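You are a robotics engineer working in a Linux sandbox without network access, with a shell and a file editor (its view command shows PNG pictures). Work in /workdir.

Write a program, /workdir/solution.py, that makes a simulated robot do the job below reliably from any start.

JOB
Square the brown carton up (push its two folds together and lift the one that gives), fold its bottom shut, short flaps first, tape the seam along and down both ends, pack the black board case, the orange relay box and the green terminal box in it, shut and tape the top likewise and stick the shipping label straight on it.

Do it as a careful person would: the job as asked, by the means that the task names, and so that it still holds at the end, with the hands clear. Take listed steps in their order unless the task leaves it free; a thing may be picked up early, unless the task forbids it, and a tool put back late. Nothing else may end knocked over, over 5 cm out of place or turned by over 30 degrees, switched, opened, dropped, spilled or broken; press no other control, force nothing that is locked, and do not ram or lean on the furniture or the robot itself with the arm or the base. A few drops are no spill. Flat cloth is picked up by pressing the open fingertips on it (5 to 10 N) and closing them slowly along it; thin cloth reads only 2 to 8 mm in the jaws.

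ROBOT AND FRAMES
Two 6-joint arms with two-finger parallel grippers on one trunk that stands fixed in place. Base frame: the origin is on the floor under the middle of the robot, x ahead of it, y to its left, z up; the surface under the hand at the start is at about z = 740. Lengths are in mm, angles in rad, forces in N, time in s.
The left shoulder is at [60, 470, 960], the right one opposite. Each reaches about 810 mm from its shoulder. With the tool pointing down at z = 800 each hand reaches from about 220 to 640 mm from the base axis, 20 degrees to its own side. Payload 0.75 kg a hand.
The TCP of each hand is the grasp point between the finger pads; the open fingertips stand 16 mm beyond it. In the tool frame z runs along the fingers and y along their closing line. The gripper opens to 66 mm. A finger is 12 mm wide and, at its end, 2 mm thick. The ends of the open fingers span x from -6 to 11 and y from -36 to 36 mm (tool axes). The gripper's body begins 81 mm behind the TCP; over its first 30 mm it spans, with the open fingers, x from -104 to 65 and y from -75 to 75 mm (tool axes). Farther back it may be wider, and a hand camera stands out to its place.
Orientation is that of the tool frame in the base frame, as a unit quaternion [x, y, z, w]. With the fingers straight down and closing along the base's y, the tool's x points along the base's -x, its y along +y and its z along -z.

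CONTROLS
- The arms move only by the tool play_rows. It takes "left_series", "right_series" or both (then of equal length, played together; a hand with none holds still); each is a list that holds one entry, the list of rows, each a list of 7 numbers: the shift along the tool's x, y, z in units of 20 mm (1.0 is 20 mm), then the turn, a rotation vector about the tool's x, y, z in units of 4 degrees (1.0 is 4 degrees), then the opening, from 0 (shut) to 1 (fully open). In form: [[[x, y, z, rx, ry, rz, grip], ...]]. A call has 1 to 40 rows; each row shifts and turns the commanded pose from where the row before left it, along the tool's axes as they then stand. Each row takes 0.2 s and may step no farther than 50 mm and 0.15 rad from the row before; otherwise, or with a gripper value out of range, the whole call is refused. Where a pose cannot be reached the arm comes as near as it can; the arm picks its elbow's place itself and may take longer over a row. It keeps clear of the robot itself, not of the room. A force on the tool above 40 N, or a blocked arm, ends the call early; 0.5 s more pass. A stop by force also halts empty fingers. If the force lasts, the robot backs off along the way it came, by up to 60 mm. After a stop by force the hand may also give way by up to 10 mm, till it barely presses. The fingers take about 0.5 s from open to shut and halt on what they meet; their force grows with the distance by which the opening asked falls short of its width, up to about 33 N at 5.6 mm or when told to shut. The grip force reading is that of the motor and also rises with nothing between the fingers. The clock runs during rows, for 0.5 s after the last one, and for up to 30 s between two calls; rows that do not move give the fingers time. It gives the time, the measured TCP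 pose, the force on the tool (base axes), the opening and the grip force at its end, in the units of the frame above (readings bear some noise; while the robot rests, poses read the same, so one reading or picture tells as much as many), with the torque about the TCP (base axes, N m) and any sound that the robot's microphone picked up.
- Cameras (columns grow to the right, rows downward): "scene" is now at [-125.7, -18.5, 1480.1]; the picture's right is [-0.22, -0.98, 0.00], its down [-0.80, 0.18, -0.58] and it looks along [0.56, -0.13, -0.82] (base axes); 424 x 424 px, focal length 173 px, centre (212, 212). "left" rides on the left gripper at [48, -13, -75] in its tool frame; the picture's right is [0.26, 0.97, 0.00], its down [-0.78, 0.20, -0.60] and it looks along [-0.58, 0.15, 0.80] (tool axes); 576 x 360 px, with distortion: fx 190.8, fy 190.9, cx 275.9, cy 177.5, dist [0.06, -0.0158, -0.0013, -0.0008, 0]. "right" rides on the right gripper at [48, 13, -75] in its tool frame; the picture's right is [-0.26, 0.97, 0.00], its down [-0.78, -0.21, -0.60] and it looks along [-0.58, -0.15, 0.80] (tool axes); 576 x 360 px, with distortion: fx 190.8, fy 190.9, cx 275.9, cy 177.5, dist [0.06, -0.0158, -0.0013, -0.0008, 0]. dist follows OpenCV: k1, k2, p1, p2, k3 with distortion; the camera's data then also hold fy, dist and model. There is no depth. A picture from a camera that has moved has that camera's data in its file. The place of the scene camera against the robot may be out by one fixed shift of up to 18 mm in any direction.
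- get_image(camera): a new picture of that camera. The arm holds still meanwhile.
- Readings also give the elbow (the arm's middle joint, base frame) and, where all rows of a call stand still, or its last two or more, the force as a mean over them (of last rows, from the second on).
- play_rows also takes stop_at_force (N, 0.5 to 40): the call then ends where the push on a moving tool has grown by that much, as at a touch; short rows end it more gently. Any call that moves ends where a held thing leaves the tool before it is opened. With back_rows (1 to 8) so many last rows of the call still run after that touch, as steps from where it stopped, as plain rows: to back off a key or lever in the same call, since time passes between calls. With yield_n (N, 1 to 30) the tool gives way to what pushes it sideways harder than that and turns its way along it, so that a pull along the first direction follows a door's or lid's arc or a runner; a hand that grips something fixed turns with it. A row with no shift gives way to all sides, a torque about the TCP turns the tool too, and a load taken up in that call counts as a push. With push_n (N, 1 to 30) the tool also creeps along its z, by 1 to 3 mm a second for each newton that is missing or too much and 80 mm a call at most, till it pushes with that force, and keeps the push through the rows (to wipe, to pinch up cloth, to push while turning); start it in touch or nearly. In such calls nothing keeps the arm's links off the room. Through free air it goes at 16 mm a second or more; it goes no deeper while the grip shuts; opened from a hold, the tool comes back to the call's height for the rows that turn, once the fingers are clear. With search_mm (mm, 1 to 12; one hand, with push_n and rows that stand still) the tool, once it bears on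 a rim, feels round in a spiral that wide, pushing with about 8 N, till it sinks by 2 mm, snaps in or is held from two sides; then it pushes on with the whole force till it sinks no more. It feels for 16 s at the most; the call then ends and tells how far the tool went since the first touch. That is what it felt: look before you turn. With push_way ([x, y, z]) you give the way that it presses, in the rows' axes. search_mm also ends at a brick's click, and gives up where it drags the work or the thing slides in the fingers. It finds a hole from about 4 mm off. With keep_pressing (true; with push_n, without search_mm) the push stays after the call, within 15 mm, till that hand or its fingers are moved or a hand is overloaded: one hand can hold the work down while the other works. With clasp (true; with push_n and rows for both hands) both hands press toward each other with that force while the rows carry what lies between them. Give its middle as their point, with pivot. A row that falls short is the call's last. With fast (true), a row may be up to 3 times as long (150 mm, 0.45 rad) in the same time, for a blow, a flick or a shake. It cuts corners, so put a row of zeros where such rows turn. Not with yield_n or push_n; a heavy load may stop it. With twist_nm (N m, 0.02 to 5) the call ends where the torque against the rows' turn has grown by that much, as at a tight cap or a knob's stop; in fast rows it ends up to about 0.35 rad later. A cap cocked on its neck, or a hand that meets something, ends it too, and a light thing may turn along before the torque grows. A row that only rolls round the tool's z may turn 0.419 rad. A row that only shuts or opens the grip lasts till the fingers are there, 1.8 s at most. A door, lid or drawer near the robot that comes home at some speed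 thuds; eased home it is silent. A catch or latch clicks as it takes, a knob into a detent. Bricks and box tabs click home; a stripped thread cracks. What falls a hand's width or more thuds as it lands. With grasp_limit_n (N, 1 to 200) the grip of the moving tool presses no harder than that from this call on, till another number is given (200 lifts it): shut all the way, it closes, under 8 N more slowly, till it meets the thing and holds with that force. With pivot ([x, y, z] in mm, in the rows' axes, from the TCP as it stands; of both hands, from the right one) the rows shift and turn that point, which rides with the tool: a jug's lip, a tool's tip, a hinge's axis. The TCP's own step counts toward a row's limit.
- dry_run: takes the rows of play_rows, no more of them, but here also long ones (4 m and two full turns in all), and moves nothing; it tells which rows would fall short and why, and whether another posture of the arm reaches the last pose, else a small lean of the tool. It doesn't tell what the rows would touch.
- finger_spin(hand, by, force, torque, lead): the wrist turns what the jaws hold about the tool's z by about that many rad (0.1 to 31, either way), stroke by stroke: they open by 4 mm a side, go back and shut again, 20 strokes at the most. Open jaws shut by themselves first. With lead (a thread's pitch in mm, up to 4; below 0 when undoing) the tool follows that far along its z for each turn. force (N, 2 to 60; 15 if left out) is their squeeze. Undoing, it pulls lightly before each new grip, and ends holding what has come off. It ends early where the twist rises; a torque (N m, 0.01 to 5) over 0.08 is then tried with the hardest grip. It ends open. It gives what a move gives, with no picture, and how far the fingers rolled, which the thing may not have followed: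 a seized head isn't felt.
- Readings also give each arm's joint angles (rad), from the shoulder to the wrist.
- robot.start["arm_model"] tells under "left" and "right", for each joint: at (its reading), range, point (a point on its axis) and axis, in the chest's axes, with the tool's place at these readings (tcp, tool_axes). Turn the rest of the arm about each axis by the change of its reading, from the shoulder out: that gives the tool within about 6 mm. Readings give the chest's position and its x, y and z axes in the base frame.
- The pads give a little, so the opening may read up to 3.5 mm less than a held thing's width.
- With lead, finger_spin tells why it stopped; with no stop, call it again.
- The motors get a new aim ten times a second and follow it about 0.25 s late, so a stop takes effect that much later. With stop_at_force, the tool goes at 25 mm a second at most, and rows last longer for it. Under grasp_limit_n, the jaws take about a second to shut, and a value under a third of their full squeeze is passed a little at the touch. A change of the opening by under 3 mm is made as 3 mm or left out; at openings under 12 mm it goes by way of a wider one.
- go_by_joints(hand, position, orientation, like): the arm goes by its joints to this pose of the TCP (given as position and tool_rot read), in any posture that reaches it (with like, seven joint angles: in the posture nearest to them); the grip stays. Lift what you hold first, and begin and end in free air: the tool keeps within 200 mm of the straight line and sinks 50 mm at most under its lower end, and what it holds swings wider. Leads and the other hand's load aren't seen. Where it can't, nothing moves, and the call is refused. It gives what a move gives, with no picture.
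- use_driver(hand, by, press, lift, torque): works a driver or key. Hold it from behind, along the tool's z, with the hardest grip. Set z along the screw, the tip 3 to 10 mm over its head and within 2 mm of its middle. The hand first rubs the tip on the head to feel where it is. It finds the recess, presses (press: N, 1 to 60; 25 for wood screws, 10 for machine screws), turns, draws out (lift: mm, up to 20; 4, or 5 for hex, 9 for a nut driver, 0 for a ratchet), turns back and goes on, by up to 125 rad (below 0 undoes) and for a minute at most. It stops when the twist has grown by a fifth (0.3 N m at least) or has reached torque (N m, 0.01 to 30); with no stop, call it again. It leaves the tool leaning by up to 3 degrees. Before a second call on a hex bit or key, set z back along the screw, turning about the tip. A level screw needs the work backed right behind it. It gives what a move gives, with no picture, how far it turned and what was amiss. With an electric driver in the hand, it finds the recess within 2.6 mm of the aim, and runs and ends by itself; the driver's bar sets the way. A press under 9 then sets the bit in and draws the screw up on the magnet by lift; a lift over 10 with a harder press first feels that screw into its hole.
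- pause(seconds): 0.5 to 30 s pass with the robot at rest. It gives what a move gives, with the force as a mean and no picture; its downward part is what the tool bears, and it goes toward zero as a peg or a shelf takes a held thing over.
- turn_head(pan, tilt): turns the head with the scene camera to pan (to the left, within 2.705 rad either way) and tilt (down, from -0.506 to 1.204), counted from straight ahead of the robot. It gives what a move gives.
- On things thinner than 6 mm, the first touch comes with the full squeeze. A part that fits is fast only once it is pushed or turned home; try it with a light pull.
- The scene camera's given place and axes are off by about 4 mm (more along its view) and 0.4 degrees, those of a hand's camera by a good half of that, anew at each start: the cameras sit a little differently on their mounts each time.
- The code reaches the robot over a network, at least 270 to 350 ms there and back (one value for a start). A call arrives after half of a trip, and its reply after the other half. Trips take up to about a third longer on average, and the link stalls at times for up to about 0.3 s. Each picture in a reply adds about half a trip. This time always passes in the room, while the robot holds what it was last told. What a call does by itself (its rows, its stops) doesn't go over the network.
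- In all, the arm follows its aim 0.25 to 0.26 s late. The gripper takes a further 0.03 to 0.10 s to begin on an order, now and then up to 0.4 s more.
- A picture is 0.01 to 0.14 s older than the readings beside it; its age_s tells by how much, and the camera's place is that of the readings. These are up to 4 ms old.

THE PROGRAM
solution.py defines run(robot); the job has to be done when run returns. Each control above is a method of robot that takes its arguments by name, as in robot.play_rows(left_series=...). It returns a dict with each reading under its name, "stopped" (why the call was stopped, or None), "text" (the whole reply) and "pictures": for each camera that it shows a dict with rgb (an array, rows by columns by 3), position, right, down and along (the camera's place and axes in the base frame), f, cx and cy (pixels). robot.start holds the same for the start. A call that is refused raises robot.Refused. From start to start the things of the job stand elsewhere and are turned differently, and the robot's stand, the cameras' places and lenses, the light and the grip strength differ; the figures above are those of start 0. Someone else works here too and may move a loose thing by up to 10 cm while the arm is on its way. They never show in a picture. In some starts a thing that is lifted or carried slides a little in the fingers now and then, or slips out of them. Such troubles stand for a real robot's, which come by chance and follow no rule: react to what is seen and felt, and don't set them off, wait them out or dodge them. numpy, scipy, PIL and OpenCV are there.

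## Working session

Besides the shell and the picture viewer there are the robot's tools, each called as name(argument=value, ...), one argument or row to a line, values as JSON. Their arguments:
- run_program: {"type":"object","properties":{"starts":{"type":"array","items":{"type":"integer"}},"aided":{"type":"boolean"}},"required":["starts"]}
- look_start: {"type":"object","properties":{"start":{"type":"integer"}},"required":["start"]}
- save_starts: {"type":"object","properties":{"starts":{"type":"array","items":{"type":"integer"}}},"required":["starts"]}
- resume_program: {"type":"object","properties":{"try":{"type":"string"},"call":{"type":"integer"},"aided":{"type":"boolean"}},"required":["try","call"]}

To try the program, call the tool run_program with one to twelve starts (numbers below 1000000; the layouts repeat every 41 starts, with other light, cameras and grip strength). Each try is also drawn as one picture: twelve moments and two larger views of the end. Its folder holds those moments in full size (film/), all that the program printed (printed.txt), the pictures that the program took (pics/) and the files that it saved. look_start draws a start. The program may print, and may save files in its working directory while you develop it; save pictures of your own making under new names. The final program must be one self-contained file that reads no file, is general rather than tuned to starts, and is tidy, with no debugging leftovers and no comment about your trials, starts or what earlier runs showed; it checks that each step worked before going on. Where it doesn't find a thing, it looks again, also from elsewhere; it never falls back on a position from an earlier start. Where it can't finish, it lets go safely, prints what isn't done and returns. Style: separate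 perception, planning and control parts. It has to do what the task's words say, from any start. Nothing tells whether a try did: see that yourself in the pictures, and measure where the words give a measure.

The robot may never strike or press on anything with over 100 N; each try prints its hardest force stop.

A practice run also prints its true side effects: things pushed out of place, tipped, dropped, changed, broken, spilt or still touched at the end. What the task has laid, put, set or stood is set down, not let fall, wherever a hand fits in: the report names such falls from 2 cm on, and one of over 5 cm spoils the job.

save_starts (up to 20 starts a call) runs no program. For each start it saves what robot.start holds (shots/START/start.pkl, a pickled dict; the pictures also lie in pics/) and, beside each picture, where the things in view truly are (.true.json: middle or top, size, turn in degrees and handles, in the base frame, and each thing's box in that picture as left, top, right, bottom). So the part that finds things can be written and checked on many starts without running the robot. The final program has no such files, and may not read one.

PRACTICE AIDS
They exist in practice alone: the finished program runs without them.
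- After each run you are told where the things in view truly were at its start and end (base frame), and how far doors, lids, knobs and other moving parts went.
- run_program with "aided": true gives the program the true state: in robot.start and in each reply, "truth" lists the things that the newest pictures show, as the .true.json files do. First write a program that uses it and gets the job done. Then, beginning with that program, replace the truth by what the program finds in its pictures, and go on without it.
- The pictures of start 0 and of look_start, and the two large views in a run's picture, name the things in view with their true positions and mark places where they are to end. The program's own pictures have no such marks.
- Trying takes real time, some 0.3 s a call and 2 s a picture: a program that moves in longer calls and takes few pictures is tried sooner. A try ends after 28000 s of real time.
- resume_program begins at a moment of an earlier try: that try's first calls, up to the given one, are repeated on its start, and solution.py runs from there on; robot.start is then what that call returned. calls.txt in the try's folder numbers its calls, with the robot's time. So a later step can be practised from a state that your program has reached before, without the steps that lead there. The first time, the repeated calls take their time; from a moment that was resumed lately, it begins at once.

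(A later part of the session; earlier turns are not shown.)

```bash
cd /workdir && cat src/layout.py
```

```text
# ---------------------------------------------------------------- planning: where things go
# Places (x, y, turn) at which both arms work best; the nearest one that this bench has room for is taken.
FLAT_SPOT, WORK_SPOT, PACK_SPOT = vec(405, -130, -68), vec(385, -160, -65), vec(385, -255, -110)
SHARED_SPOT, GUN_SPOT = vec(335, -35, 155), vec(460, -600, 0)
TURNING_SHIFT = vec(5, -45, -8)
ROOM_FOR_BOXES = 420                           # the bench that is wanted left of the flat carton's place
GUN_POINTS = GUN_GRIP.inv() @ points_on(GUN.hull)


def around(place, xs, ys, turns, best=np.zeros(3)):
    """Places on a lattice of steps from this one, those nearest to the best step first."""
    steps = lattice(xs, ys, turns)
    return place + steps[np.argsort(np.linalg.norm((steps - best) * vec(1, 1, 2), axis=1), kind="stable")]


def low(*clouds):
    """Those points that are low enough to meet a thing on the bench."""
    cloud = np.vstack(clouds)
    return cloud[cloud[:, 2] < BENCH + 110]


def room_for(shape, pose, cloud):
    return distances(cloud, placed(pose, shape.hull)).min()


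def squaring_sweep(flat, work):
    lying, standing = squared(flat), Carton(work, BOTTOM_UP, 88)
    body = lying.pose.inv() @ points_on(lying.blocks())
    return low(sweep(Squaring(flat).plan()), points_on(flat.blocks()),
               *(pose @ body for pose in standing_poses(lying, standing, np.linspace(0, 1, 6), 0)))


def shifting_sweep(carton, start, end):
    return low(*(points_on(carton.but(place=place).blocks()) for place in np.linspace(start, end, 9)))


def turned_over(carton):
    return Carton(carton.place + TURNING_SHIFT, UPRIGHT, 90)


def turning_sweep(carton):
    goal = turned_over(carton)
    body = goal.pose.inv() @ points_on(goal.blocks())
    return low(sweep(plan_turning(carton, goal)), *(turning_pose(carton, goal, share, 0) @ body for share in np.linspace(0, 1, 13)))


def plan_folding(carton):
    """The folding of the first three flaps, all of which the left hand has to reach without letting go."""
    plan = [dict(left=stage.get("left")) for stage in plan_left_flap(carton, Pose())]
    for planner in (plan_right_flap, plan_front_flap):
        plan += [dict(left=stage.get("left")) for stage in planner(carton, course(plan, "left")[-1][0])]
    return plan


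def plan_taping(carton):
    return plan_rolling(carton, GUN_GRIP, [leg for way, legs in tape_strokes() for leg in [way] + legs])


def choose_pinch(carton, goal, wanted):
    """How to take the back flap to bring the standing carton to the goal: as wanted, if the arm can."""
    def merit(pinch):
        plan = plan_pinching(carton, *pinch)
        return ease_of(plan + plan_shifting(carton, plan[1]["right"], goal))

    return choose([wanted, *itertools.product((25, 70, -30), (45, 25, 8, -25), (1, -1))], merit, 0.03)[0]


def choose_gun_roll(gun, carton):
    """How far the hand has to lean to take the gun, so that its wrist lasts through the taping; and the arm's ease then."""
    return choose((6, 9, 12, 15), lambda roll: ease_of(plan_gun_grasp(gun, roll) + plan_gun_lifting(gun, carton)), 0.1)


def choose_label_turn(feeder, carton, blocks):
    """From how far to the left the hand had best take the label; and its room then."""
    def merit(turn):
        taking = plan_label_taking(feeder, turn)
        path, room = follow_plan("left", taking + plan_label_laying(label_goal(carton), turn))
        yield 200 * room
        if room > 0:
            yield min(clearances("left", path[0], hand_points(24), blocks).min(), distances(sweep(taking), blocks).min())

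    return choose((0, 20, 35, -15), merit, 25)


def grasp_merit(hand, tool, blocks):
    """How well a hand can take or leave a box at this pose: above 0 it can."""
    path, room = follow(hand, [tool.shifted(65 * Z), tool])
    if room < 0.08:
        return -1.0
    clear = min(clearances(hand, path[-1], hand_points(OPEN), blocks).min(), clearances(hand, path[-1], PALM_POINTS, FURNITURE).min())
    return min(100 * room, 2 * clear - 6, np.degrees(path[-1][2]) - 45, 25) + 15 * (-tool.R[2, 2] - 1) - 5 * (path[-1][4] < 0)


def headroom(box, pose, blocks):
    """How near a box comes to the blocks when it is lifted."""
    return distances(pose.shifted(60 * Z) @ points_on(box.hull, 15), blocks).min()


def good_picks(hand, box, pose, blocks):
    """The best few grips with which a hand can take a box at this pose and lift it, each as (merit, hand, grip)."""
    if headroom(box, pose, blocks) < 2:
        return []
    grips = [(box_grip(end, lean, camera, -share * box.size[0]), 12 * share)
             for end, lean, camera, share in itertools.product((1, -1), (15, 25, 35, 45), (1, -1), (0, 0.15, 0.3))]
    picks = [(grasp_merit(hand, pose @ grip, blocks) - cost, hand, grip) for grip, cost in grips]
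    return sorted((pick for pick in picks if pick[0] > 0), key=lambda pick: -pick[0])[:7]


def pick_merit(box, pose, blocks):
    return max((pick[0] for hand in HANDS for pick in good_picks(hand, box, pose, blocks)), default=0)


def choose_packing_grip(box, pose, blocks):
    """The grip for packing a box, and its merit; at best the hand leans away from the robot, as it does in the carton."""
    away = 1 if pose.R[0, 0] > 0 else -1
    return choose((packing_grip(box, end) for end in (away, -away)), lambda grip: grasp_merit("right", pose @ grip, blocks), 15)


class Layout:
    """Where the carton is squared, worked on and packed on this bench, where the gun rests, and the room that all this takes."""

    def __init__(self, world):
        self.world = world
        self.fixed = placed(world.places[FEEDER], FEEDER.hull) + [world.map.leaflet]
        narrow = np.clip(ROOM_FOR_BOXES + FLAT_SPOT[1] - world.map.left, 0, 60)
        self.work, _ = choose(around(WORK_SPOT, (-40, 40, 9), (-30, 20, 6), (-6, 6, 3), -narrow / 3 * Y), self.work_merits, 15)
        self.flat, _ = choose(around(FLAT_SPOT, (-45, 45, 7), (-80, 20, 6), (-8, 8, 5), -narrow * Y), self.flat_merits, 15)
        self.pack, _ = choose(around(PACK_SPOT, (-20, 50, 8), (0, 0, 1), (0, 0, 1)), self.pack_merits, 15)
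        upright = Carton(self.work, UPRIGHT, 90)
        self.taken = low(squaring_sweep(Carton(self.flat), self.work), turning_sweep(Carton(self.work, BOTTOM_UP, 90, SHUT_FLAPS)),
                         shifting_sweep(upright, self.work, self.pack))

    def footing(self, carton, overhang):
        """15 for a carton that overhangs the bench by that much, and more for less."""
        base = points_on(carton.blocks())
        return 15 + overhang + self.world.map.free(base[base[:, 2] < BENCH + 10]).min()

    def work_merits(self, place):
        bottom_up, shut = Carton(place, BOTTOM_UP, 90, SHUT_FLAPS), Carton(place, UPRIGHT, 90, SHUT_FLAPS)
        yield self.footing(shut, 25)
        yield from (14 + 200 * ease_of(plan_folding(carton)) for carton in (bottom_up, shut))
        for carton in (bottom_up, shut):
            yield from (5 + 50 * ease_of(plan) for plan in (plan_back_flap(carton), plan_steadying(carton, BACK)))
        turning = plan_turning(bottom_up, turned_over(bottom_up))
        yield from (200 * ease_of(turning), 10 + distances(sweep(turning), FURNITURE[1:]).min())
        yield distances(low(turning_sweep(bottom_up), sweep(plan_taping(shut), GUN_POINTS)), self.fixed).min()
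        yield choose_label_turn(self.world.places[FEEDER], shut, shut.blocks())[1]

    def flat_merits(self, place):
        flat = Carton(place)
        yield self.footing(flat, 65)
        yield distances(points_on(flat.blocks()), self.fixed).min()
        yield 6 + 150 * ease_of(plan_standing(squared(flat), Carton(self.work, BOTTOM_UP, 88)))
        yield distances(squaring_sweep(flat, self.work), self.fixed).min()
        yield 150 * ease_of(Squaring(flat).plan())

    def pack_merits(self, place):
        carton = Carton(place, UPRIGHT, 90)
        yield self.footing(carton, 25)
        yield distances(shifting_sweep(carton, self.work, place), self.fixed).min()

    def suits(self, flat):
        """Whether the flat carton can be squared where it lies."""
        return ((np.abs(flat.place - self.flat) < (45, 35, 12)).all()
                and min(self.flat_merits(flat.place)) > min(15, *self.flat_merits(self.flat)) - 7)

    def stroke(self, flat, end):
        """The plan that drags the flat carton to the end, with both hands if it has to turn; None if there is none."""
        boxes, turned = self.world.blocks(Carton, GUN), flat.pose.gap(end.pose)[1] > 1

        def holds(hand):
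            for spot in lattice((-90, 240, 7), (-95, 95, 5), (7, 7, 1)):
                plan = plan_dragging(hand, spot, flat.place, end.place)
                ends = np.array([resting(*carton.place) @ spot for carton in (flat, end)])
                path, room = follow_plan(hand, plan)
                if room > 0.06 and min(q[2] for q in path) > 0.8 and self.world.map.free(ends).min() > 15:
                    cloud = sweep(plan)
                    if distances(cloud, self.fixed).min() > 8:
                        yield plan, ends, 150 * (distances(cloud, boxes).min() < 12) + 600 * max(0, 0.15 - room, 1 - path[0][2])

        def merit(group):
            ends, cost = np.array([ends for _, ends, _ in group]), sum(cost for *_, cost in group)
            apart = (ends[0] - ends[-1])[:, 1].min()
            return apart - np.linalg.norm(ends[:, 0].mean(0) - flat.pose.p) - cost if apart > 110 or not turned else -np.inf

        before, meanwhile = (distances(shifting_sweep(flat, flat.place, c.place), self.fixed).min() for c in (flat, end))
        if meanwhile > min(before - 2, 5) and (turned or flat.pose.gap(end.pose)[0] > 8):
            options = [list(holds(hand)) for hand in HANDS]
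            group, _ = choose(itertools.product(*options) if turned else zip(sum(options, [])), merit, np.inf)
            return group and together([plan for plan, *_ in group])

    def choose_drag(self, flat):
        """The next stroke that brings the flat carton nearer to its place, as a plan; and the carton after it."""
        home, turn = Carton(self.flat).pose.p, np.clip(wrap(self.flat[2] - flat.place[2]), -45, 45)
        shared = home + (-100 - self.flat[1]) * Y          # both hands reach it there

        def moved(middle, degrees=0):
            shift = LEVEL * (middle - flat.pose.p)
            return flat.but(place=place_of(resting(*flat.place).turned(rot(Z, degrees), flat.pose.p).shifted(shift)))

        def turns(middle):
            return (moved(goal, share * turn) for share in (1, 0.5) for goal in (home, shared, (home + middle) / 2, middle))

        ends = [moved(home), moved((home + flat.pose.p) / 2)]
        if not self.suits(ends[0]):
            stops = (moved(middle) for middle in around(shared, (-60, 20, 5), (-180, 0, 7), (0, 0, 1)))
            ends = itertools.chain(turns(flat.pose.p), (stop for stop in stops if self.stroke(flat, stop)
                                                        and any(self.stroke(stop, end) for end in turns(stop.pose.p))))
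        for end in itertools.chain(ends, [moved(flat.pose.p + (home - flat.pose.p) * X)]):
            if plan := self.stroke(flat, end):
                return plan, end
        raise Trouble("no hand can drag the flat carton")

    def choose_gun_rest(self, gun, cloud):
        """A place for the gun, out of a cloud of points, from which it can be worked: where it lies, if that will do."""
        carton, others = Carton(self.work, BOTTOM_UP, 90, SHUT_FLAPS), self.world.blocks(GUN) + self.fixed

        def merit(pose):
            hull = placed(pose, GUN.hull)
            room = min(distances(cloud, hull).min() + (3 if pose is gun else -3), self.world.map.free(points_on(hull)).min() + 15)
            if room < 0 or pose is gun:
                return min(room, 200 * choose_gun_roll(pose, carton)[1])
            way = np.vstack([step @ points_on(GUN.hull) for step in between(gun, pose, 30, 10)])
            return min(room, 200 * choose_gun_roll(pose, carton)[1], distances(way, others).min() + 15)

        places = around(GUN_SPOT, (-40, 60, 6), (-60, 80, 8), (-10, 10, 3))
        return choose([gun] + [resting(*place) for place in places], merit, 15)[0]

    def choose_nudge(self, box):
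        """A stroke that drags a box, which no hand can take, to where one can; and the box's pose after it."""
        pose, blocks = self.world.places[box], self.world.blocks(box) + self.fixed
        start, hull = place_of(pose), points_on(box.hull)

        def merit(option):
            hand, end, spot = option
            way = np.vstack([resting(*place) @ hull for place in np.linspace(start, end, 8)])
            yield 8 + 4 * (distances(way, blocks).min() - min(distances(pose @ hull, blocks).min(), 10))
            yield 18 + self.world.map.free(resting(*end) @ hull).min()
            plan = plan_dragging(hand, spot, start, end)
            path, room = follow_plan(hand, plan)
            yield min(100 * room, np.degrees(path[0][2]) - 35) if room > 0 else -1
            yield min(distances(sweep(plan), blocks).min(), clearances(hand, path[0], PALM_POINTS, blocks).min())
            yield pick_merit(box, resting(*end), blocks)

        options = itertools.product(around(start, (-160, 60, 12), (-140, 140, 15), (0, 0, 1)), HANDS,
                                    box.size * lattice((-0.25, 0.25, 3), (0, 0, 1), (1, 1, 1))[[1, 0, 2]])
        (hand, end, spot), most = choose(((hand, end, spot) for end, hand, spot in options), merit, 7.5)
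        if most <= 0:
            raise Trouble(f"no hand can take the {box.name}")
        return plan_dragging(hand, spot, start, end), resting(*end)

    def choose_move(self, box, places, wanted):
        """A hand, a grip and a goal for moving a box to the first free one of the places that is wanted; None if there is none."""
        pose, blocks = self.world.places[box], self.world.blocks(box) + self.fixed
        picks = sorted(good_picks("left", box, pose, blocks) + good_picks("right", box, pose, blocks), key=lambda pick: -pick[0])
        later = self.world.blocks(box, Carton) + self.fixed + Carton(self.pack, UPRIGHT, 90).blocks()

        def leaves_room(goal):
            """Whether the box at the goal, and those next to it, can be taken again."""
            hull = placed(goal, box.hull)
            return pick_merit(box, goal, later) > 3 and all(
                pick_merit(other, at, self.world.blocks(box, other) + hull) > 0 for other, at in self.world.places.items()
                if isinstance(other, Box) and other is not box and room_for(other, at, points_on(hull)) < 45)

        def options():
            for place in places:
                goal = resting(*place)
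                points = goal @ points_on(box.hull)
                if (self.world.map.free(points).min() > -12 and distances(points, blocks).min() > 12
                        and headroom(box, goal, blocks) > 12 and wanted(goal) and leaves_room(goal)):
                    yield from ((merit, hand, grip, goal @ Pose(R=rot(Z, turn))) for merit, hand, grip in picks for turn in (0, 180))

        best, merit = choose(options(), lambda o: min(o[0], grasp_merit(o[1], o[3] @ o[2], blocks)), min(12, picks[0][0]))
        return best[1:] if merit > 0 else None

    def choose_handing(self, box):
        """A move that takes a box to where the right hand can take it for packing, and the left one can reach."""
        blocks = self.world.blocks(box) + self.fixed
        return self.choose_move(box, around(SHARED_SPOT, (-30, 90, 9), (-60, 60, 9), (-40, 40, 5)),
                                lambda goal: choose_packing_grip(box, goal, blocks)[1] > 10)

    def choose_parking(self, box, cloud):
        """A move that takes a box out of a cloud of points, for good if it can; or else to where the left hand can take it on."""
        pose, whole = self.world.places[box], np.vstack([cloud, self.taken])
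        places = lattice((280, 620, 18), (-470, 370, 43), (0, 150, 6))
        places = places[np.argsort(np.linalg.norm(places[:, :2] - pose.p[:2], axis=1), kind="stable")]
        return (self.choose_move(box, places, lambda goal: room_for(box, goal, whole) > 18)
                or self.choose_move(box, places, lambda goal: room_for(box, goal, cloud) > 18)
                or (None if good_picks("left", box, pose, self.world.blocks(box)) else self.choose_handing(box)))
```

```bash
cd /workdir && cat v/aud && sed -i 's/self.footing(shut, 25)/self.footing(shut, 30)/' src/layout.py && ./mk && time v/aud 0 8 25 12 37 27 13 2>&1 | tail -30
```

```text
#!/bin/bash
cd /workdir; n=$#; h=$(( (n+1)/2 ))
(timeout 560 python3 v/audit.py ${@:1:$h} > /tmp/a1.txt 2>&1 & [ $n -gt 1 ] && timeout 560 python3 v/audit.py ${@:$((h+1))} > /tmp/a2.txt 2>&1; wait)
cat /tmp/a1.txt /tmp/a2.txt | sed -E 's/ [bog]:L\(3[2-6][05] -[35][05] (155|-25)\)//g; s/G\([^)]*\)(s|[0-9]+)/G\1/g; s/ (Gs )?G12//g; s/ Gs \|/ |/' | cut -c1-260
07:37:49 2753 lines
0 (450 -180 -90) 1275s cpu13 flat(435 -190 -72) work(425 -140 -71) pack(435 -255 -110) Dlr Gs o:L(420 150 -60) b:L(395 -35 135) o:L(395 -35 -25) g:L(380 -35 155) | square up/q3 left=2 foldhut/ease left=1 tapetom/q3 left=-2 tapetop/q3 left=1 stick on/label left
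8 (483 -268 -84) 1349s cpu19 flat(405 -190 -68) work(405 -180 -65) pack(405 -255 -110) Dr b:L(440 70 180) g:R(340 50 -90) Dlr g:R(340 130 -120) | square up/q3 left=3 stick on/label left=-4
25 (474 -302 -66) 1341s cpu28 flat(405 -190 -68) work(425 -190 -65) pack(405 -255 -110) Dr Gs g:R(620 -150 -120) o:L(400 90 120) Nb:r(485 21 70) b:R(365 -35 -25) g:R(350 -35 155) | tapetom/q3 left=-5 tapetop/q3 left=-3 stick on/ease left=3 stick on/label left=
12 (473 -225 -75) 1284s cpu13 flat(405 -190 -68) work(395 -180 -65) pack(395 -255 -110) Dr Gs o:L(380 110 30) g:L(400 190 150) | stick on/label left=-4
37 (496 -176 -93) 1273s cpu11 flat(405 -170 -72) work(395 -170 -65) pack(395 -255 -110) Dlr Gs o:L(380 130 0) | stick on/label left=-3
27 (584 -263 -95) 1312s cpu15 flat(405 -210 -64) work(395 -190 -59) pack(395 -255 -110) Dr o:R(460 50 -150) Dlr g:L(380 70 -120) Dr | stick on/label left=-4
13 (464 -186 -88) 1301s cpu13 flat(405 -190 -68) work(395 -190 -65) pack(395 -255 -110) Dlr g:R(480 30 90) o:L(500 110 -30) | stick on/label left=-4
real	1m13.895s
user	1m53.070s
sys	0m0.145s
```

```bash
cd /workdir && sed -i 's/self.footing(shut, 30)/self.footing(shut, 35)/' src/layout.py && ./mk && time v/aud 0 25 2>&1 | tail -30; cat src/job.py
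```

```text
07:39:08 2753 lines
fold its bottom shut 0.8 s cpu 281.4
tape its bottom 1.0 s cpu 470.2
turn it over 0.3 s cpu 550.2
open it wide 0.4 s cpu 603.6
pack the black board case 1.0 s cpu 681.2
pack the orange relay box 1.1 s cpu 762.2
pack the green terminal box 1.1 s cpu 844.0
fold its top shut 0.9 s cpu 941.8
tape its top 1.0 s cpu 1131.4
put the tape gun back 0.1 s cpu 1156.8
stick the label on 0.4 s cpu 1274.4
clear the hands 0.0 s cpu 1274.4
0 (450 -180 -90) 1274s cpu14 flat(435 -190 -72) work(425 -170 -65) pack(435 -255 -110) Dlr Gs o:L(400 110 -60) b:L(395 -35 135) o:L(395 -35 -25) g:L(380 -35 155) | square up/ease left=7 square up/q3 left=2 foldhut/ease left=13 foldhut/q3 right=6 foldhut/q3 lef
find the carton and learn the arms 0.0 s cpu 12.2
find the other things 10.5 s cpu 15.8
square the carton up 6.2 s cpu 190.0
stand it bottom up 0.4 s cpu 215.8
fold its bottom shut 0.7 s cpu 298.0
tape its bottom 3.3 s cpu 506.6
turn it over 0.3 s cpu 587.0
open it wide 0.5 s cpu 640.6
pack the black board case 2.1 s cpu 742.8
pack the orange relay box 0.9 s cpu 825.0
pack the green terminal box 1.1 s cpu 911.6
fold its top shut 0.7 s cpu 1009.2
tape its top 0.9 s cpu 1199.0
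put the tape gun back 0.1 s cpu 1222.2
stick the label on 0.5 s cpu 1340.6
clear the hands 0.0 s cpu 1340.6
25 (474 -302 -66) 1341s cpu28 flat(405 -190 -68) work(425 -190 -65) pack(405 -255 -110) Dr Gs g:R(620 -150 -120) o:L(400 90 120) Nb:r(485 21 70) b:R(365 -35 -25) g:R(350 -35 155) | square up/ease left=10 foldhut/q3 right=9 foldhut/q3 left=5 tapetom/ease right=
# ---------------------------------------------------------------- control: the job
class Job:
    """The steps of the job. Each looks first, so that it can be tried again from whatever state a failure has left."""

    def __init__(self, robot):
        self.rig, self.world = Rig(robot), World()
        self.eyes, self.hands = Eyes(self.rig, self.world), Hands(self.rig, self.world)
        self.left, self.right = self.rig.arms.values()
        self.layout = None
        self.gun_home = self.gun_rest = None       # where the gun belongs, and where it rests while the job lasts
        self.gun_roll = 0
        self.fold_rise = 2.0                       # how far above the right fold's crease to aim; lower, the carton tilts as a whole
        self.rise = 0.0                            # how much higher than thought the roller has felt the carton's top to be
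        self.taken_from = None                     # where the box in a hand came from

    def steps(self):
        return ([("find the carton and learn the arms", self.calibrate), ("find the other things", self.survey),
                 ("square the carton up", self.square_up), ("stand it bottom up", self.stand_up),
                 ("fold its bottom shut", self.shut), ("tape its bottom", self.tape), ("turn it over", self.turn_over),
                 ("open it wide", self.open_wide)] + [(f"pack the {name}", functools.partial(self.pack, name)) for name in BOXES]
                + [("fold its top shut", self.shut), ("tape its top", self.tape), ("put the tape gun back", self.put_gun_back),
                   ("stick the label on", self.stick_label), ("clear the hands", lambda: self.hands.park(*HANDS))])

    def run(self):
        steps = self.steps()
        for index, (_, step) in enumerate(steps):
            try:
                self.persist(step, "right", "left")
            except Trouble:
                return print("Not done:", "; ".join(what for what, _ in steps[index:]))
        print("The carton is packed, taped and labelled.")

    def persist(self, action, *hands, tries=4):
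        """Try an action till it works; after each failure these hands let go and withdraw, one that holds the carton last."""
        for left in reversed(range(tries)):
            try:
                return action()
            except Trouble as trouble:
                print("Trouble:", trouble)
                hands = sorted(hands, key=lambda hand: self.rig.arms[hand].holds(BOARD))
                for way_out, hand in itertools.chain(*(((self.unload, hand), (self.hands.back_off, hand)) for hand in hands),
                                                     ((self.hands.park, hand) for hand in hands)):
                    with contextlib.suppress(Trouble):
                        way_out(hand)
                if not left:
                    raise

    def unload(self, hand):
        """Set down what a hand still holds."""
        shape, grip = self.world.loads.get(hand, (None, None))
        if shape is GUN and self.right.gap > 12:
            for rise in (90, 40, 0):
                with contextlib.suppress(Trouble):
                    self.rig.move(right=(self.right.target.shifted(rise * Z), GUN_WEIGHT), pace=8)
                    return self.lay_gun_down()
        elif isinstance(shape, Box) and self.rig.arms[hand].holds(shape.size[1]):
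            self.rig.move(**{hand: self.rig.arms[hand].target.shifted(50 * Z)}, pace=10)
            self.set_box_down(hand, shape, self.taken_from)

    # ---- looking for things
    def find(self, name, spot, hands):
        """Look till spot(view) has found it: with the scene camera, again with these hands out of the way, then with theirs."""
        if spot(self.rig.look("scene")):
            return
        self.hands.park(*hands)
        if spot(self.rig.look("scene")):
            return
        for hand in hands:
            for aside in (0, 250, 450):
                middle = vec(450, -100 - SENSE[hand] * aside, BENCH)
                if (self.hands.point_camera(hand, middle + lattice((-130, 130, 2), (-130, 130, 2), (0, 0, 1)), middle + vec(-60, 0, 330))
                        and spot(self.rig.look(hand))):
                    return self.hands.park(hand)
            self.hands.park(hand)
        raise Trouble(f"the {name} is not to be seen")

    def idle(self):
        """The hands that neither hold nor press anything."""
        return [hand for hand, arm in self.rig.arms.items()
                if not (hand in self.world.loads or arm.push.any() or arm.gap > arm.opening + 1)]

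    def find_thing(self, shape):
        self.find(shape.name, lambda view: self.eyes.thing(view, shape), self.idle())
        return self.world.places[shape]

    def find_box(self, name):
        """Find a box, and give the shape in which it lies. A lost one may lie any way up, which only a close look tells."""
        if box := self.world.box(name):
            with contextlib.suppress(Trouble):
                self.find_thing(box)
                return box
            del self.world.places[box]
        self.find(name, lambda view: self.eyes.thing(view, *BOXES[name]), self.idle())
        box = self.world.box(name)
        pose = self.world.places[box]
        for hand in sorted(self.idle(), key=lambda hand: SENSE[hand] * (pose.p[1] + 60)):
            if self.hands.point_camera(hand, pose @ points_on(box.hull), pose @ (210 * Z)):
                seen = self.eyes.thing(self.rig.look(hand), *BOXES[name])
                self.hands.park(hand)
                if seen:
                    break
        return self.world.box(name)

    def find_carton(self, *guesses, give=5.0):
        guesses = guesses or [self.world.carton]
        self.world.carton = guesses[0]
        self.find("carton", lambda view: self.eyes.carton(view, guesses, give), self.idle())
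        return self.world.carton

    def find_lying(self, likeliest):
        return self.find_carton(likeliest, *(likeliest.but(angle=angle) for angle in (30, 2, 60, 80, 15, 45, 100)), give=8)

    def find_flaps(self):
        """Find the standing carton, whose upper flaps have sprung back as far as they have been folded."""
        carton = sprung(self.world.carton)
        front, right, _, left = carton.upper
        return self.find_carton(carton, *(carton.but(upper=(front, right, back, left)) for back in (5, 48) if front > 40))

    def aim(self, planner, look):
        """Go to where a plan begins and look again, till what it is for is seen where the plan has it. Gives the plan."""
        plan = planner()
        for _ in range(4):
            self.hands.approach(plan)
            look()
            plan = planner()
            if all((vec(*self.rig.arms[hand].target.gap(course(plan, hand)[0][0])) < (20, 12)).all() for hand in HANDS if hand in plan[0]):
                return plan
        raise Trouble("a thing does not stay in its place")

    def aim_at(self, shape, hand, planner):
        return self.aim(lambda: planner(self.world.places[shape]), lambda: self.eyes.closely(shape, hand) or self.find_thing(shape))

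    def aim_at_carton(self, planner):
        return self.aim(lambda: planner(self.world.carton), self.find_carton)

    def calibrate(self):
        self.hands.park(*HANDS)
        self.find("flat carton", self.eyes.flat_carton, HANDS)
        views = self.eyes.views(["scene"], Carton)
        for hand in HANDS:
            for q in calibration_postures(hand, self.world.carton, self.hands.obstacles(hand)):
                self.hands.travel(hand, q, margin=50, rest=1)
                views += self.eyes.views([hand], Carton)
            self.hands.park(hand)
        self.eyes.calibrate(views)

    def survey(self):
        self.find_carton()
        for shape in [FEEDER, GUN] + [shapes[0] for shapes in reversed(BOXES.values())]:
            self.find_thing(shape)
        self.hands.park(*HANDS)
        self.eyes.bench()
        self.layout = Layout(self.world)

    # ---- small things
    def pick_box(self, hand, box, grip):
        """Take a box with that grip, or the same from its other end if it has been turned."""
        first = self.world.places[box]

        def planner(pose):
            self.taken_from = pose @ Pose(R=rot(Z, 180 * int(pose.R[:, 0] @ first.R[:, 0] < 0)))
            if pose.gap(first)[0] > 12 and grasp_merit(hand, self.taken_from @ grip, self.world.blocks(box)) < -0.5:
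                raise Trouble(f"the {box.name} is out of the {hand} hand's reach")
            return plan_picking(hand, box, self.taken_from, grip)

        self.hands.perform(self.aim_at(box, hand, planner))
        self.world.loads[hand] = box, grip
        del self.world.places[box]

    def set_box_down(self, hand, box, goal):
        self.hands.run(plan_placing(hand, box, goal, self.world.loads[hand][1]))
        del self.world.loads[hand]
        self.world.places[box] = goal

    def nudge(self, box):
        pose, (plan, goal) = self.world.places[box], self.layout.choose_nudge(box)
        self.hands.approach(plan)
        if self.find_thing(box).gap(pose)[0] < 10:
            self.hands.perform(plan[1:])
            self.world.places[box] = goal
        self.hands.park(*self.idle())

    def move_box(self, name, choose_move, good):
        """Move a box, from hand to hand if need be, till its place is good. Gives its shape."""
        for _ in range(6):
            box = self.find_box(name)
            pose = self.world.places[box]
            if good(box, pose):
                return box
            if not pick_merit(box, pose, self.world.blocks(box) + self.layout.fixed):
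                self.nudge(box)
                continue
            move = choose_move(box)
            if move is None:
                break
            hand, grip, goal = move
            self.pick_box(hand, box, grip)
            self.set_box_down(hand, box, goal)
            self.hands.park(hand)
        raise Trouble(f"there is no good place for the {name}")

    def make_room(self, cloud):
        """Move the gun and the boxes out of a cloud of points."""
        if room_for(GUN, self.find_thing(GUN), cloud) < 12:
            self.slide_gun(self.layout.choose_gun_rest(self.world.places[GUN], np.vstack([cloud, self.layout.taken])))
        for name in sorted(filter(self.world.box, BOXES), key=lambda name: -self.world.places[self.world.box(name)].p[1]):
            self.persist(lambda: self.move_box(name, lambda box: self.layout.choose_parking(box, cloud),
                                               lambda box, pose: room_for(box, pose, cloud) > 10), *HANDS, tries=3)

    def grasp_gun(self, planner):
        """The plan for a move of the gun, with the hand at its beginning."""
        plan = self.aim_at(GUN, "right", planner)
        self.gun_home = self.gun_home or self.world.places[GUN]
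        return plan

    def slide_gun(self, goal):
        for _ in range(3):
            mm, degrees = self.find_thing(GUN).gap(goal)
            if mm < 15 and degrees < 6:
                return
            self.hands.perform(self.grasp_gun(lambda gun: plan_gun_sliding(gun, goal)))
            self.world.places[GUN] = goal
            self.hands.park("right")
        raise Trouble("the tape gun does not slide to its place")

    def take_gun(self):
        self.slide_gun(self.layout.choose_gun_rest(self.find_thing(GUN), self.layout.taken))
        self.gun_roll, _ = choose_gun_roll(self.world.places[GUN], self.world.carton)
        plan = self.grasp_gun(lambda gun: plan_gun_grasp(gun, self.gun_roll) + plan_gun_lifting(gun, self.world.carton))
        self.hands.perform(plan[:-2])
        self.gun_rest = self.world.places.pop(GUN)
        self.world.loads["right"] = GUN, GUN_GRIP
        self.hands.perform(plan[-2:])

    def lay_gun_down(self):
        self.hands.perform(plan_gun_laying(self.gun_rest, self.world.carton, self.gun_roll))
        del self.world.loads["right"]
        self.world.places[GUN] = self.gun_rest

    def put_gun_back(self):
        self.slide_gun(self.gun_home)

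    # ---- the carton
    def drag(self):
        """Drag the flat carton to where it can be squared."""
        for _ in range(8):
            flat = self.find_carton()
            if self.layout.suits(flat):
                return self.make_room(squaring_sweep(flat, self.layout.work))
            plan, goal = self.layout.choose_drag(flat)
            self.make_room(low(sweep(plan), shifting_sweep(flat, flat.place, goal.place)))
            self.hands.approach(plan)
            if self.find_carton().pose.gap(flat.pose)[0] < 15:
                self.hands.perform(plan[1:])
                self.world.carton = goal
            self.hands.park(*HANDS)
        raise Trouble("the flat carton does not come to its place")

    def square_up(self):
        def planner(carton):
            if carton.angle < 10 and not self.layout.suits(carton):
                raise Trouble("the flat carton has been moved")
            return Squaring(carton).plan()

        if self.find_lying(self.world.carton).angle < 10:
            self.drag()
        if self.world.carton.angle < 76:
            self.aim_at_carton(planner)
            self.hands.perform(Squaring(self.world.carton).feeling())
            felt = self.right.pose.p[2] - self.right.target.p[2]
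            self.push_folds(Squaring(self.world.carton, felt + self.fold_rise))
            self.hands.park("left")
            self.find_lying(squared(self.world.carton))
        if abs(self.world.carton.angle - 90) > 14:
            raise Trouble(f"the carton's corner stands at {self.world.carton.angle:.0f} degrees")

    def push_folds(self, squaring):
        def excess():
            """How much farther apart than planned the hands are."""
            return self.left.pose.gap(self.right.pose)[0] - self.left.target.gap(self.right.target)[0]

        self.hands.perform(squaring.gripping())
        before = excess()
        if before < -20:
            self.fold_rise = max(self.fold_rise - 1.5, -1)
            raise Trouble("a fingertip has missed its fold")
        self.hands.perform(squaring.opening())
        if not -20 < excess() - before < 7:
            self.fold_rise = min(self.fold_rise + 1.2, 4.5)
            self.hands.perform(squaring.giving_up())
            raise Trouble("the carton does not give")
        self.hands.perform(squaring.finishing())

    def stand_up(self):
        carton = self.world.carton
        standing = carton.but(place=self.layout.work, stance=BOTTOM_UP)
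        if self.find_carton(carton, standing).stance == LYING:
            self.hands.perform(self.aim_at_carton(lambda lying: plan_standing(lying, standing)))
            if self.find_carton(standing, carton).stance == LYING:
                raise Trouble("the carton still lies")

    def bring_carton(self, place, *pinch):
        """Bring the standing carton to a place by its back flap; it is left held with that pinch."""
        taken = pinch
        for _ in range(7):
            carton = self.find_carton()
            goal = carton.but(place=place)
            if not self.right.holds(BOARD):
                taken = choose_pinch(carton, goal, pinch)
                self.hands.perform(self.aim_at_carton(lambda carton: plan_pinching(carton, *taken)))
            elif (vec(*carton.pose.gap(goal.pose)) > (12, 4)).any():
                self.hands.perform(plan_shifting(carton, self.right.target, goal))
                self.world.carton = goal
            elif taken != pinch:
                self.hands.back_off("right")
            else:
                return carton
        raise Trouble("the carton does not come to its place")

    def shut(self):
        """Fold the upper flaps in, the short ones first; the left hand is left pressing the long ones down."""
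        def folded(**flaps):
            upper = dict(zip(("front", "right", "back", "left"), self.world.carton.upper)) | flaps
            return self.find_carton(self.world.carton.but(angle=90, upper=tuple(upper.values())), give=2)

        if self.find_flaps().upper[BACK] > 35:
            return self.hold_shut()
        pinch = (25, 52, 1) if self.world.carton.stance == BOTTOM_UP else (20, 45, -1)
        self.hands.run(plan_left_flap(self.bring_carton(self.layout.work, *pinch), self.right.target))
        self.hands.back_off("right", 50)
        self.hands.run(plan_right_flap(folded(left=92, back=0), self.left.target))
        self.hands.run(plan_front_flap(folded(right=80, back=34), self.left.target))
        if not self.gap_covered():
            raise Trouble("the front flap is not down")
        self.hands.run(plan_back_flap(folded(front=90, right=90, back=15)))
        self.hands.back_off("right", 90)
        folded(back=90)
        self.check_shut()

    def carry_back(self):
        """Carry the shut carton back to the place for the work if it has been pushed away."""
        def home(carton):
            return carton.but(place=self.layout.work)

        if (vec(*self.world.carton.pose.gap(home(self.world.carton).pose)) > (30, 8)).any():
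            self.hands.park(*HANDS)
            self.hands.perform(self.aim_at_carton(lambda carton: plan_carrying(carton, home(carton))))
            self.hands.park(*HANDS)
            self.find_carton(home(self.world.carton), self.world.carton)

    def hold_shut(self):
        self.carry_back()
        self.hands.perform(self.aim_at_carton(plan_holding))
        self.check_shut()

    def gap_covered(self):
        """Whether the front flap is seen to cover the gap between the short ones."""
        gap = self.world.carton.top @ lattice((-16, 24, 5), (-55, -35, 3), (0, 0, 1))
        return not self.eyes.share("scene", gap, "lit card", Carton) < 0.5

    def check_shut(self):
        if abs(self.left.pose.p[2] - self.left.target.p[2]) > 15 or not self.gap_covered():
            raise Trouble("the flaps do not lie flat")

    def tape(self):
        """Tape the seam, and once more if the tape shows gaps."""
        for _ in range(2):
            self.lay_strips()
            cover = self.tape_cover()
            if cover > 0.9:
                return
        if cover < 0.6:
            raise Trouble("the tape does not cover the seam and both ends")

    def lay_strips(self):
        if not self.left.push.any():
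            self.find_flaps()
            self.hold_shut()
        self.persist(self.take_gun, "right", tries=3)
        self.find_carton(self.world.carton.but(upper=SHUT_FLAPS), give=2)
        for way, legs in tape_strokes():
            if way:
                self.rise = 0.0
                self.roll([way])
            else:
                self.hands.back_off("left", 75)
                self.hands.run(plan_steadying(self.find_carton(give=2), BACK))
            if legs:
                self.make_stroke(legs, afresh=bool(way))
        self.hands.back_off("left", 75)
        self.lay_gun_down()

    def roll(self, legs):
        """Take the roller through some legs. Where it presses on the top, the soft arm tells how high that is."""
        for leg in legs:
            self.hands.perform(plan_rolling(self.world.carton, self.world.loads["right"][1], [leg], self.rise))
            if self.right.push[2] < -4:
                self.rise = np.clip(self.rise + 0.7 * (self.right.pose.p[2] - self.right.target.p[2]), -9, 4)

    def make_stroke(self, legs, afresh):
        """Make a stroke with the gun, afresh or without setting it down anew; and again if no tape is heard to come off the roll."""
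        for _ in range(3):
            if afresh:
                self.eyes.gun_grip()
                self.eyes.carton(self.rig.look("scene"), [self.world.carton], 2)
                self.roll([legs[0][:1]])
                self.rig.settle("right")
            self.rig.heard = ""
            self.roll(legs if afresh else legs[2:])
            if "rip" in self.rig.heard:
                return
            self.roll([legs[0][:1]])
            afresh = True
        raise Trouble("the tape does not take")

    def tape_cover(self):
        """The least share that the tape is seen to cover of the seam and of either end."""
        carton = self.find_carton(give=2)
        seam, *ends = tape_spots(carton)
        shares = [1.0, self.eyes.share("scene", seam, "tape", Carton)]
        for hand, spots in zip(HANDS, ends):
            if self.hands.point_camera(hand, spots, carton.top @ vec(240 * SENSE[hand], 0, 40)):
                shares.append(self.eyes.share(hand, spots, "tape", Carton))
        return np.nanmin(shares)

    def turn_over(self):
        if self.find_stance() == BOTTOM_UP:
            self.carry_back()
            self.make_room(turning_sweep(self.world.carton))
            self.hands.perform(self.aim_at_carton(lambda carton: plan_turning(carton, turned_over(carton))))
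            self.world.carton = turned_over(self.world.carton)
            if self.find_stance() == BOTTOM_UP:
                raise Trouble("the carton has not turned over")

    def find_stance(self):
        """Which way up the carton with the taped bottom stands. Its outline is the same either way, but the tape tells."""
        self.hands.park(*HANDS)
        bottom_up = self.find_carton().but(stance=BOTTOM_UP, upper=SHUT_FLAPS)
        taped = self.eyes.share("scene", tape_spots(bottom_up)[0], "lit tape", Carton)
        if taped > 0.5:
            self.world.carton = bottom_up
        elif taped < 0.2 and self.world.carton.stance == BOTTOM_UP:
            self.world.carton = bottom_up.but(stance=UPRIGHT, upper=OPEN_FLAPS)
        return self.world.carton.stance

    def open_wide(self):
        """Bend the front flap out, and bring the carton to where the right hand can reach into it."""
        self.hands.park("left")
        if self.find_carton().upper[FRONT] > -15:
            self.hands.run(plan_splaying(self.bring_carton(self.layout.work, -30, 25, -1)))
            self.world.carton = self.world.carton.but(upper=(SPLAYED, 0, 0, 0))
            self.hands.park("left")
        if self.bring_carton(self.layout.pack, -30, 25, -1).upper[FRONT] > -15:
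            raise Trouble("the front flap does not stay out")
        self.hands.back_off("right")

    def pack(self, name):
        def packing(box, pose):
            return choose_packing_grip(box, pose, self.world.blocks(box) + self.layout.fixed)

        if self.find_carton().pose.gap(self.world.carton.but(place=self.layout.pack).pose)[0] > 30:
            self.open_wide()
        if not self.world.box(name) and self.is_packed(name):
            return
        box = self.move_box(name, self.layout.choose_handing, lambda box, pose: packing(box, pose)[1] > 3)
        grip = packing(box, self.world.places[box])[0]
        self.pick_box("right", box, grip)
        self.hands.perform(self.aim_at_carton(lambda carton: plan_packing(carton, box, grip)))
        del self.world.loads["right"]
        if not self.is_packed(name) and self.eyes.thing(self.rig.look("scene"), *BOXES[name]):
            raise Trouble(f"the {name} is not in the carton")

    def is_packed(self, name):
        """Whether the right hand's camera shows a box's paint in the carton."""
        inside = self.world.carton.pose @ lattice((-102, 102, 52), (-68, 68, 35), (-18, -18, 1))
        seen = (self.hands.point_camera("right", inside[::37], self.world.carton.top @ (200 * Z))
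                and self.eyes.share("right", inside, BOXES[name][0].paint) > 0.02)
        self.hands.park("right")
        return seen

    def stick_label(self):
        if not self.label_cover() > 0.4:
            self.carry_back()
            turn = self.take_label()
            plan = plan_label_laying(label_goal(self.find_carton()), turn)
            self.hands.approach(plan, ["right"])
            self.hands.perform(plan)
        self.hands.run(plan_steadying(self.world.carton, FRONT))
        self.hands.run(plan_label_pressing(label_goal(self.world.carton)))
        self.hands.back_off("left")
        if self.label_cover() < 0.6:
            raise Trouble("the label is not on the carton")

    def take_label(self):
        """Draw a label from the feeder. Gives the left hand's turn on it."""
        carton, feeder = self.world.carton, self.find_thing(FEEDER)
        turn, _ = choose_label_turn(feeder, carton, carton.blocks())
        plan = self.aim(lambda: plan_label_taking(self.world.places[FEEDER], turn) + plan_label_laying(label_goal(carton), turn),
                        lambda: self.find_thing(FEEDER))
        self.hands.perform(plan[:len(plan_label_taking(feeder, turn))])
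        if self.eyes.share("left", self.left.pose @ label_grip(15, turn).inv() @ label_spots(0.4), "print") < 0.2:
            raise Trouble("there is no label in the fingers")
        return turn

    def label_cover(self):
        """The share of the label's place on the carton that shows it."""
        self.hands.park(*HANDS)
        return self.eyes.share("scene", label_goal(self.find_carton()) @ label_spots(0.75), "print", Carton)


def run(robot):
    Job(robot).run()
real	0m28.867s
user	0m42.693s
sys	0m0.107s
```

```bash
cd /workdir && ./mk && cat mk && cat tr
```

```text
07:39:49 2753 lines
#!/usr/bin/env python3
"""mk [RUN STEP [CALL]] [stop=N] [exp=file] | mk final"""
import sys,os,subprocess,time
os.chdir('/workdir'); a=[x for x in sys.argv[1:] if '=' not in x]; k=dict(x.split('=') for x in sys.argv[1:] if '=' in x)
text='\n\n'.join(open('src/%s.py'%f).read() for f in open('src/ORDER').read().split())
if a!=['final']:
    text+='\n\n'+open('src/dev.py').read()+(open(k['exp']).read() if 'exp' in k else ''); args=''
    if a:
        g={}; exec(compile(text,'x','exec'),g); d=os.path.basename(g['run_dir'](a[0]))
        n=[r[1] for r in g['records'](d) if r[0]=='step' and r[2]==int(a[1])][-1]
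        args=',%r,%s,%s'%(d,a[1],a[2] if len(a)>2 else n); print('resume',d,'call',a[2] if len(a)>2 else n)
    text+='\ndef run(robot): dev_run(robot%s,stop=%s)\n'%(args,k.get('stop'))
open('solution.py','w').write(text); compile(text,'solution.py','exec'); print(time.strftime('%T'),len(text.split('\n')),'lines')
#!/usr/bin/env python3
"""tr RUN: troubles of each start, compactly"""
import sys,glob,re,itertools
for d in sorted(glob.glob('/workdir/runs/%03d_*'%int(sys.argv[1])),key=lambda d:int(d.split('start')[1])):
    try: L=open(d+'/log.txt').read().split('\n')
    except FileNotFoundError: L=open(glob.glob(d+'/**/log.txt',recursive=True)[0]).read().split('\n')
    step=n='?'; o=[]; at=''
    for l in L:
        if m:=re.match(r'@(\d+)',l): step=m[1]
        if m:=re.match(r'!?[#*](\d+)',l): n=m[1]
        if l.startswith('! at'): at=' < '.join(x.split(':')[0] for x in l[5:].split(' < ') if x.split(':')[0] not in('move','play','perform','run','swing','travel'))[:28]
        if l.startswith('! Trouble'): o.append((step,n,l[11:].replace('a move ended early: ','')[:52]+(' ['+at+']' if at else ''))); at=''
        if 'Traceback' in l: o.append((step,n,'CRASH'))
    done=any('packed, taped' in l for l in L)
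    print(d.split('start')[1],'OK' if done else 'FAIL',L[-2].split(',')[1].strip() if len(L)>1 and ',' in L[-2] else '','; '.join('@%s#%s %s'%(k[0],','.join(x[1] for x in g),k[1]) for k,g in itertools.groupby(o,lambda x:(x[0],x[2]))))
```

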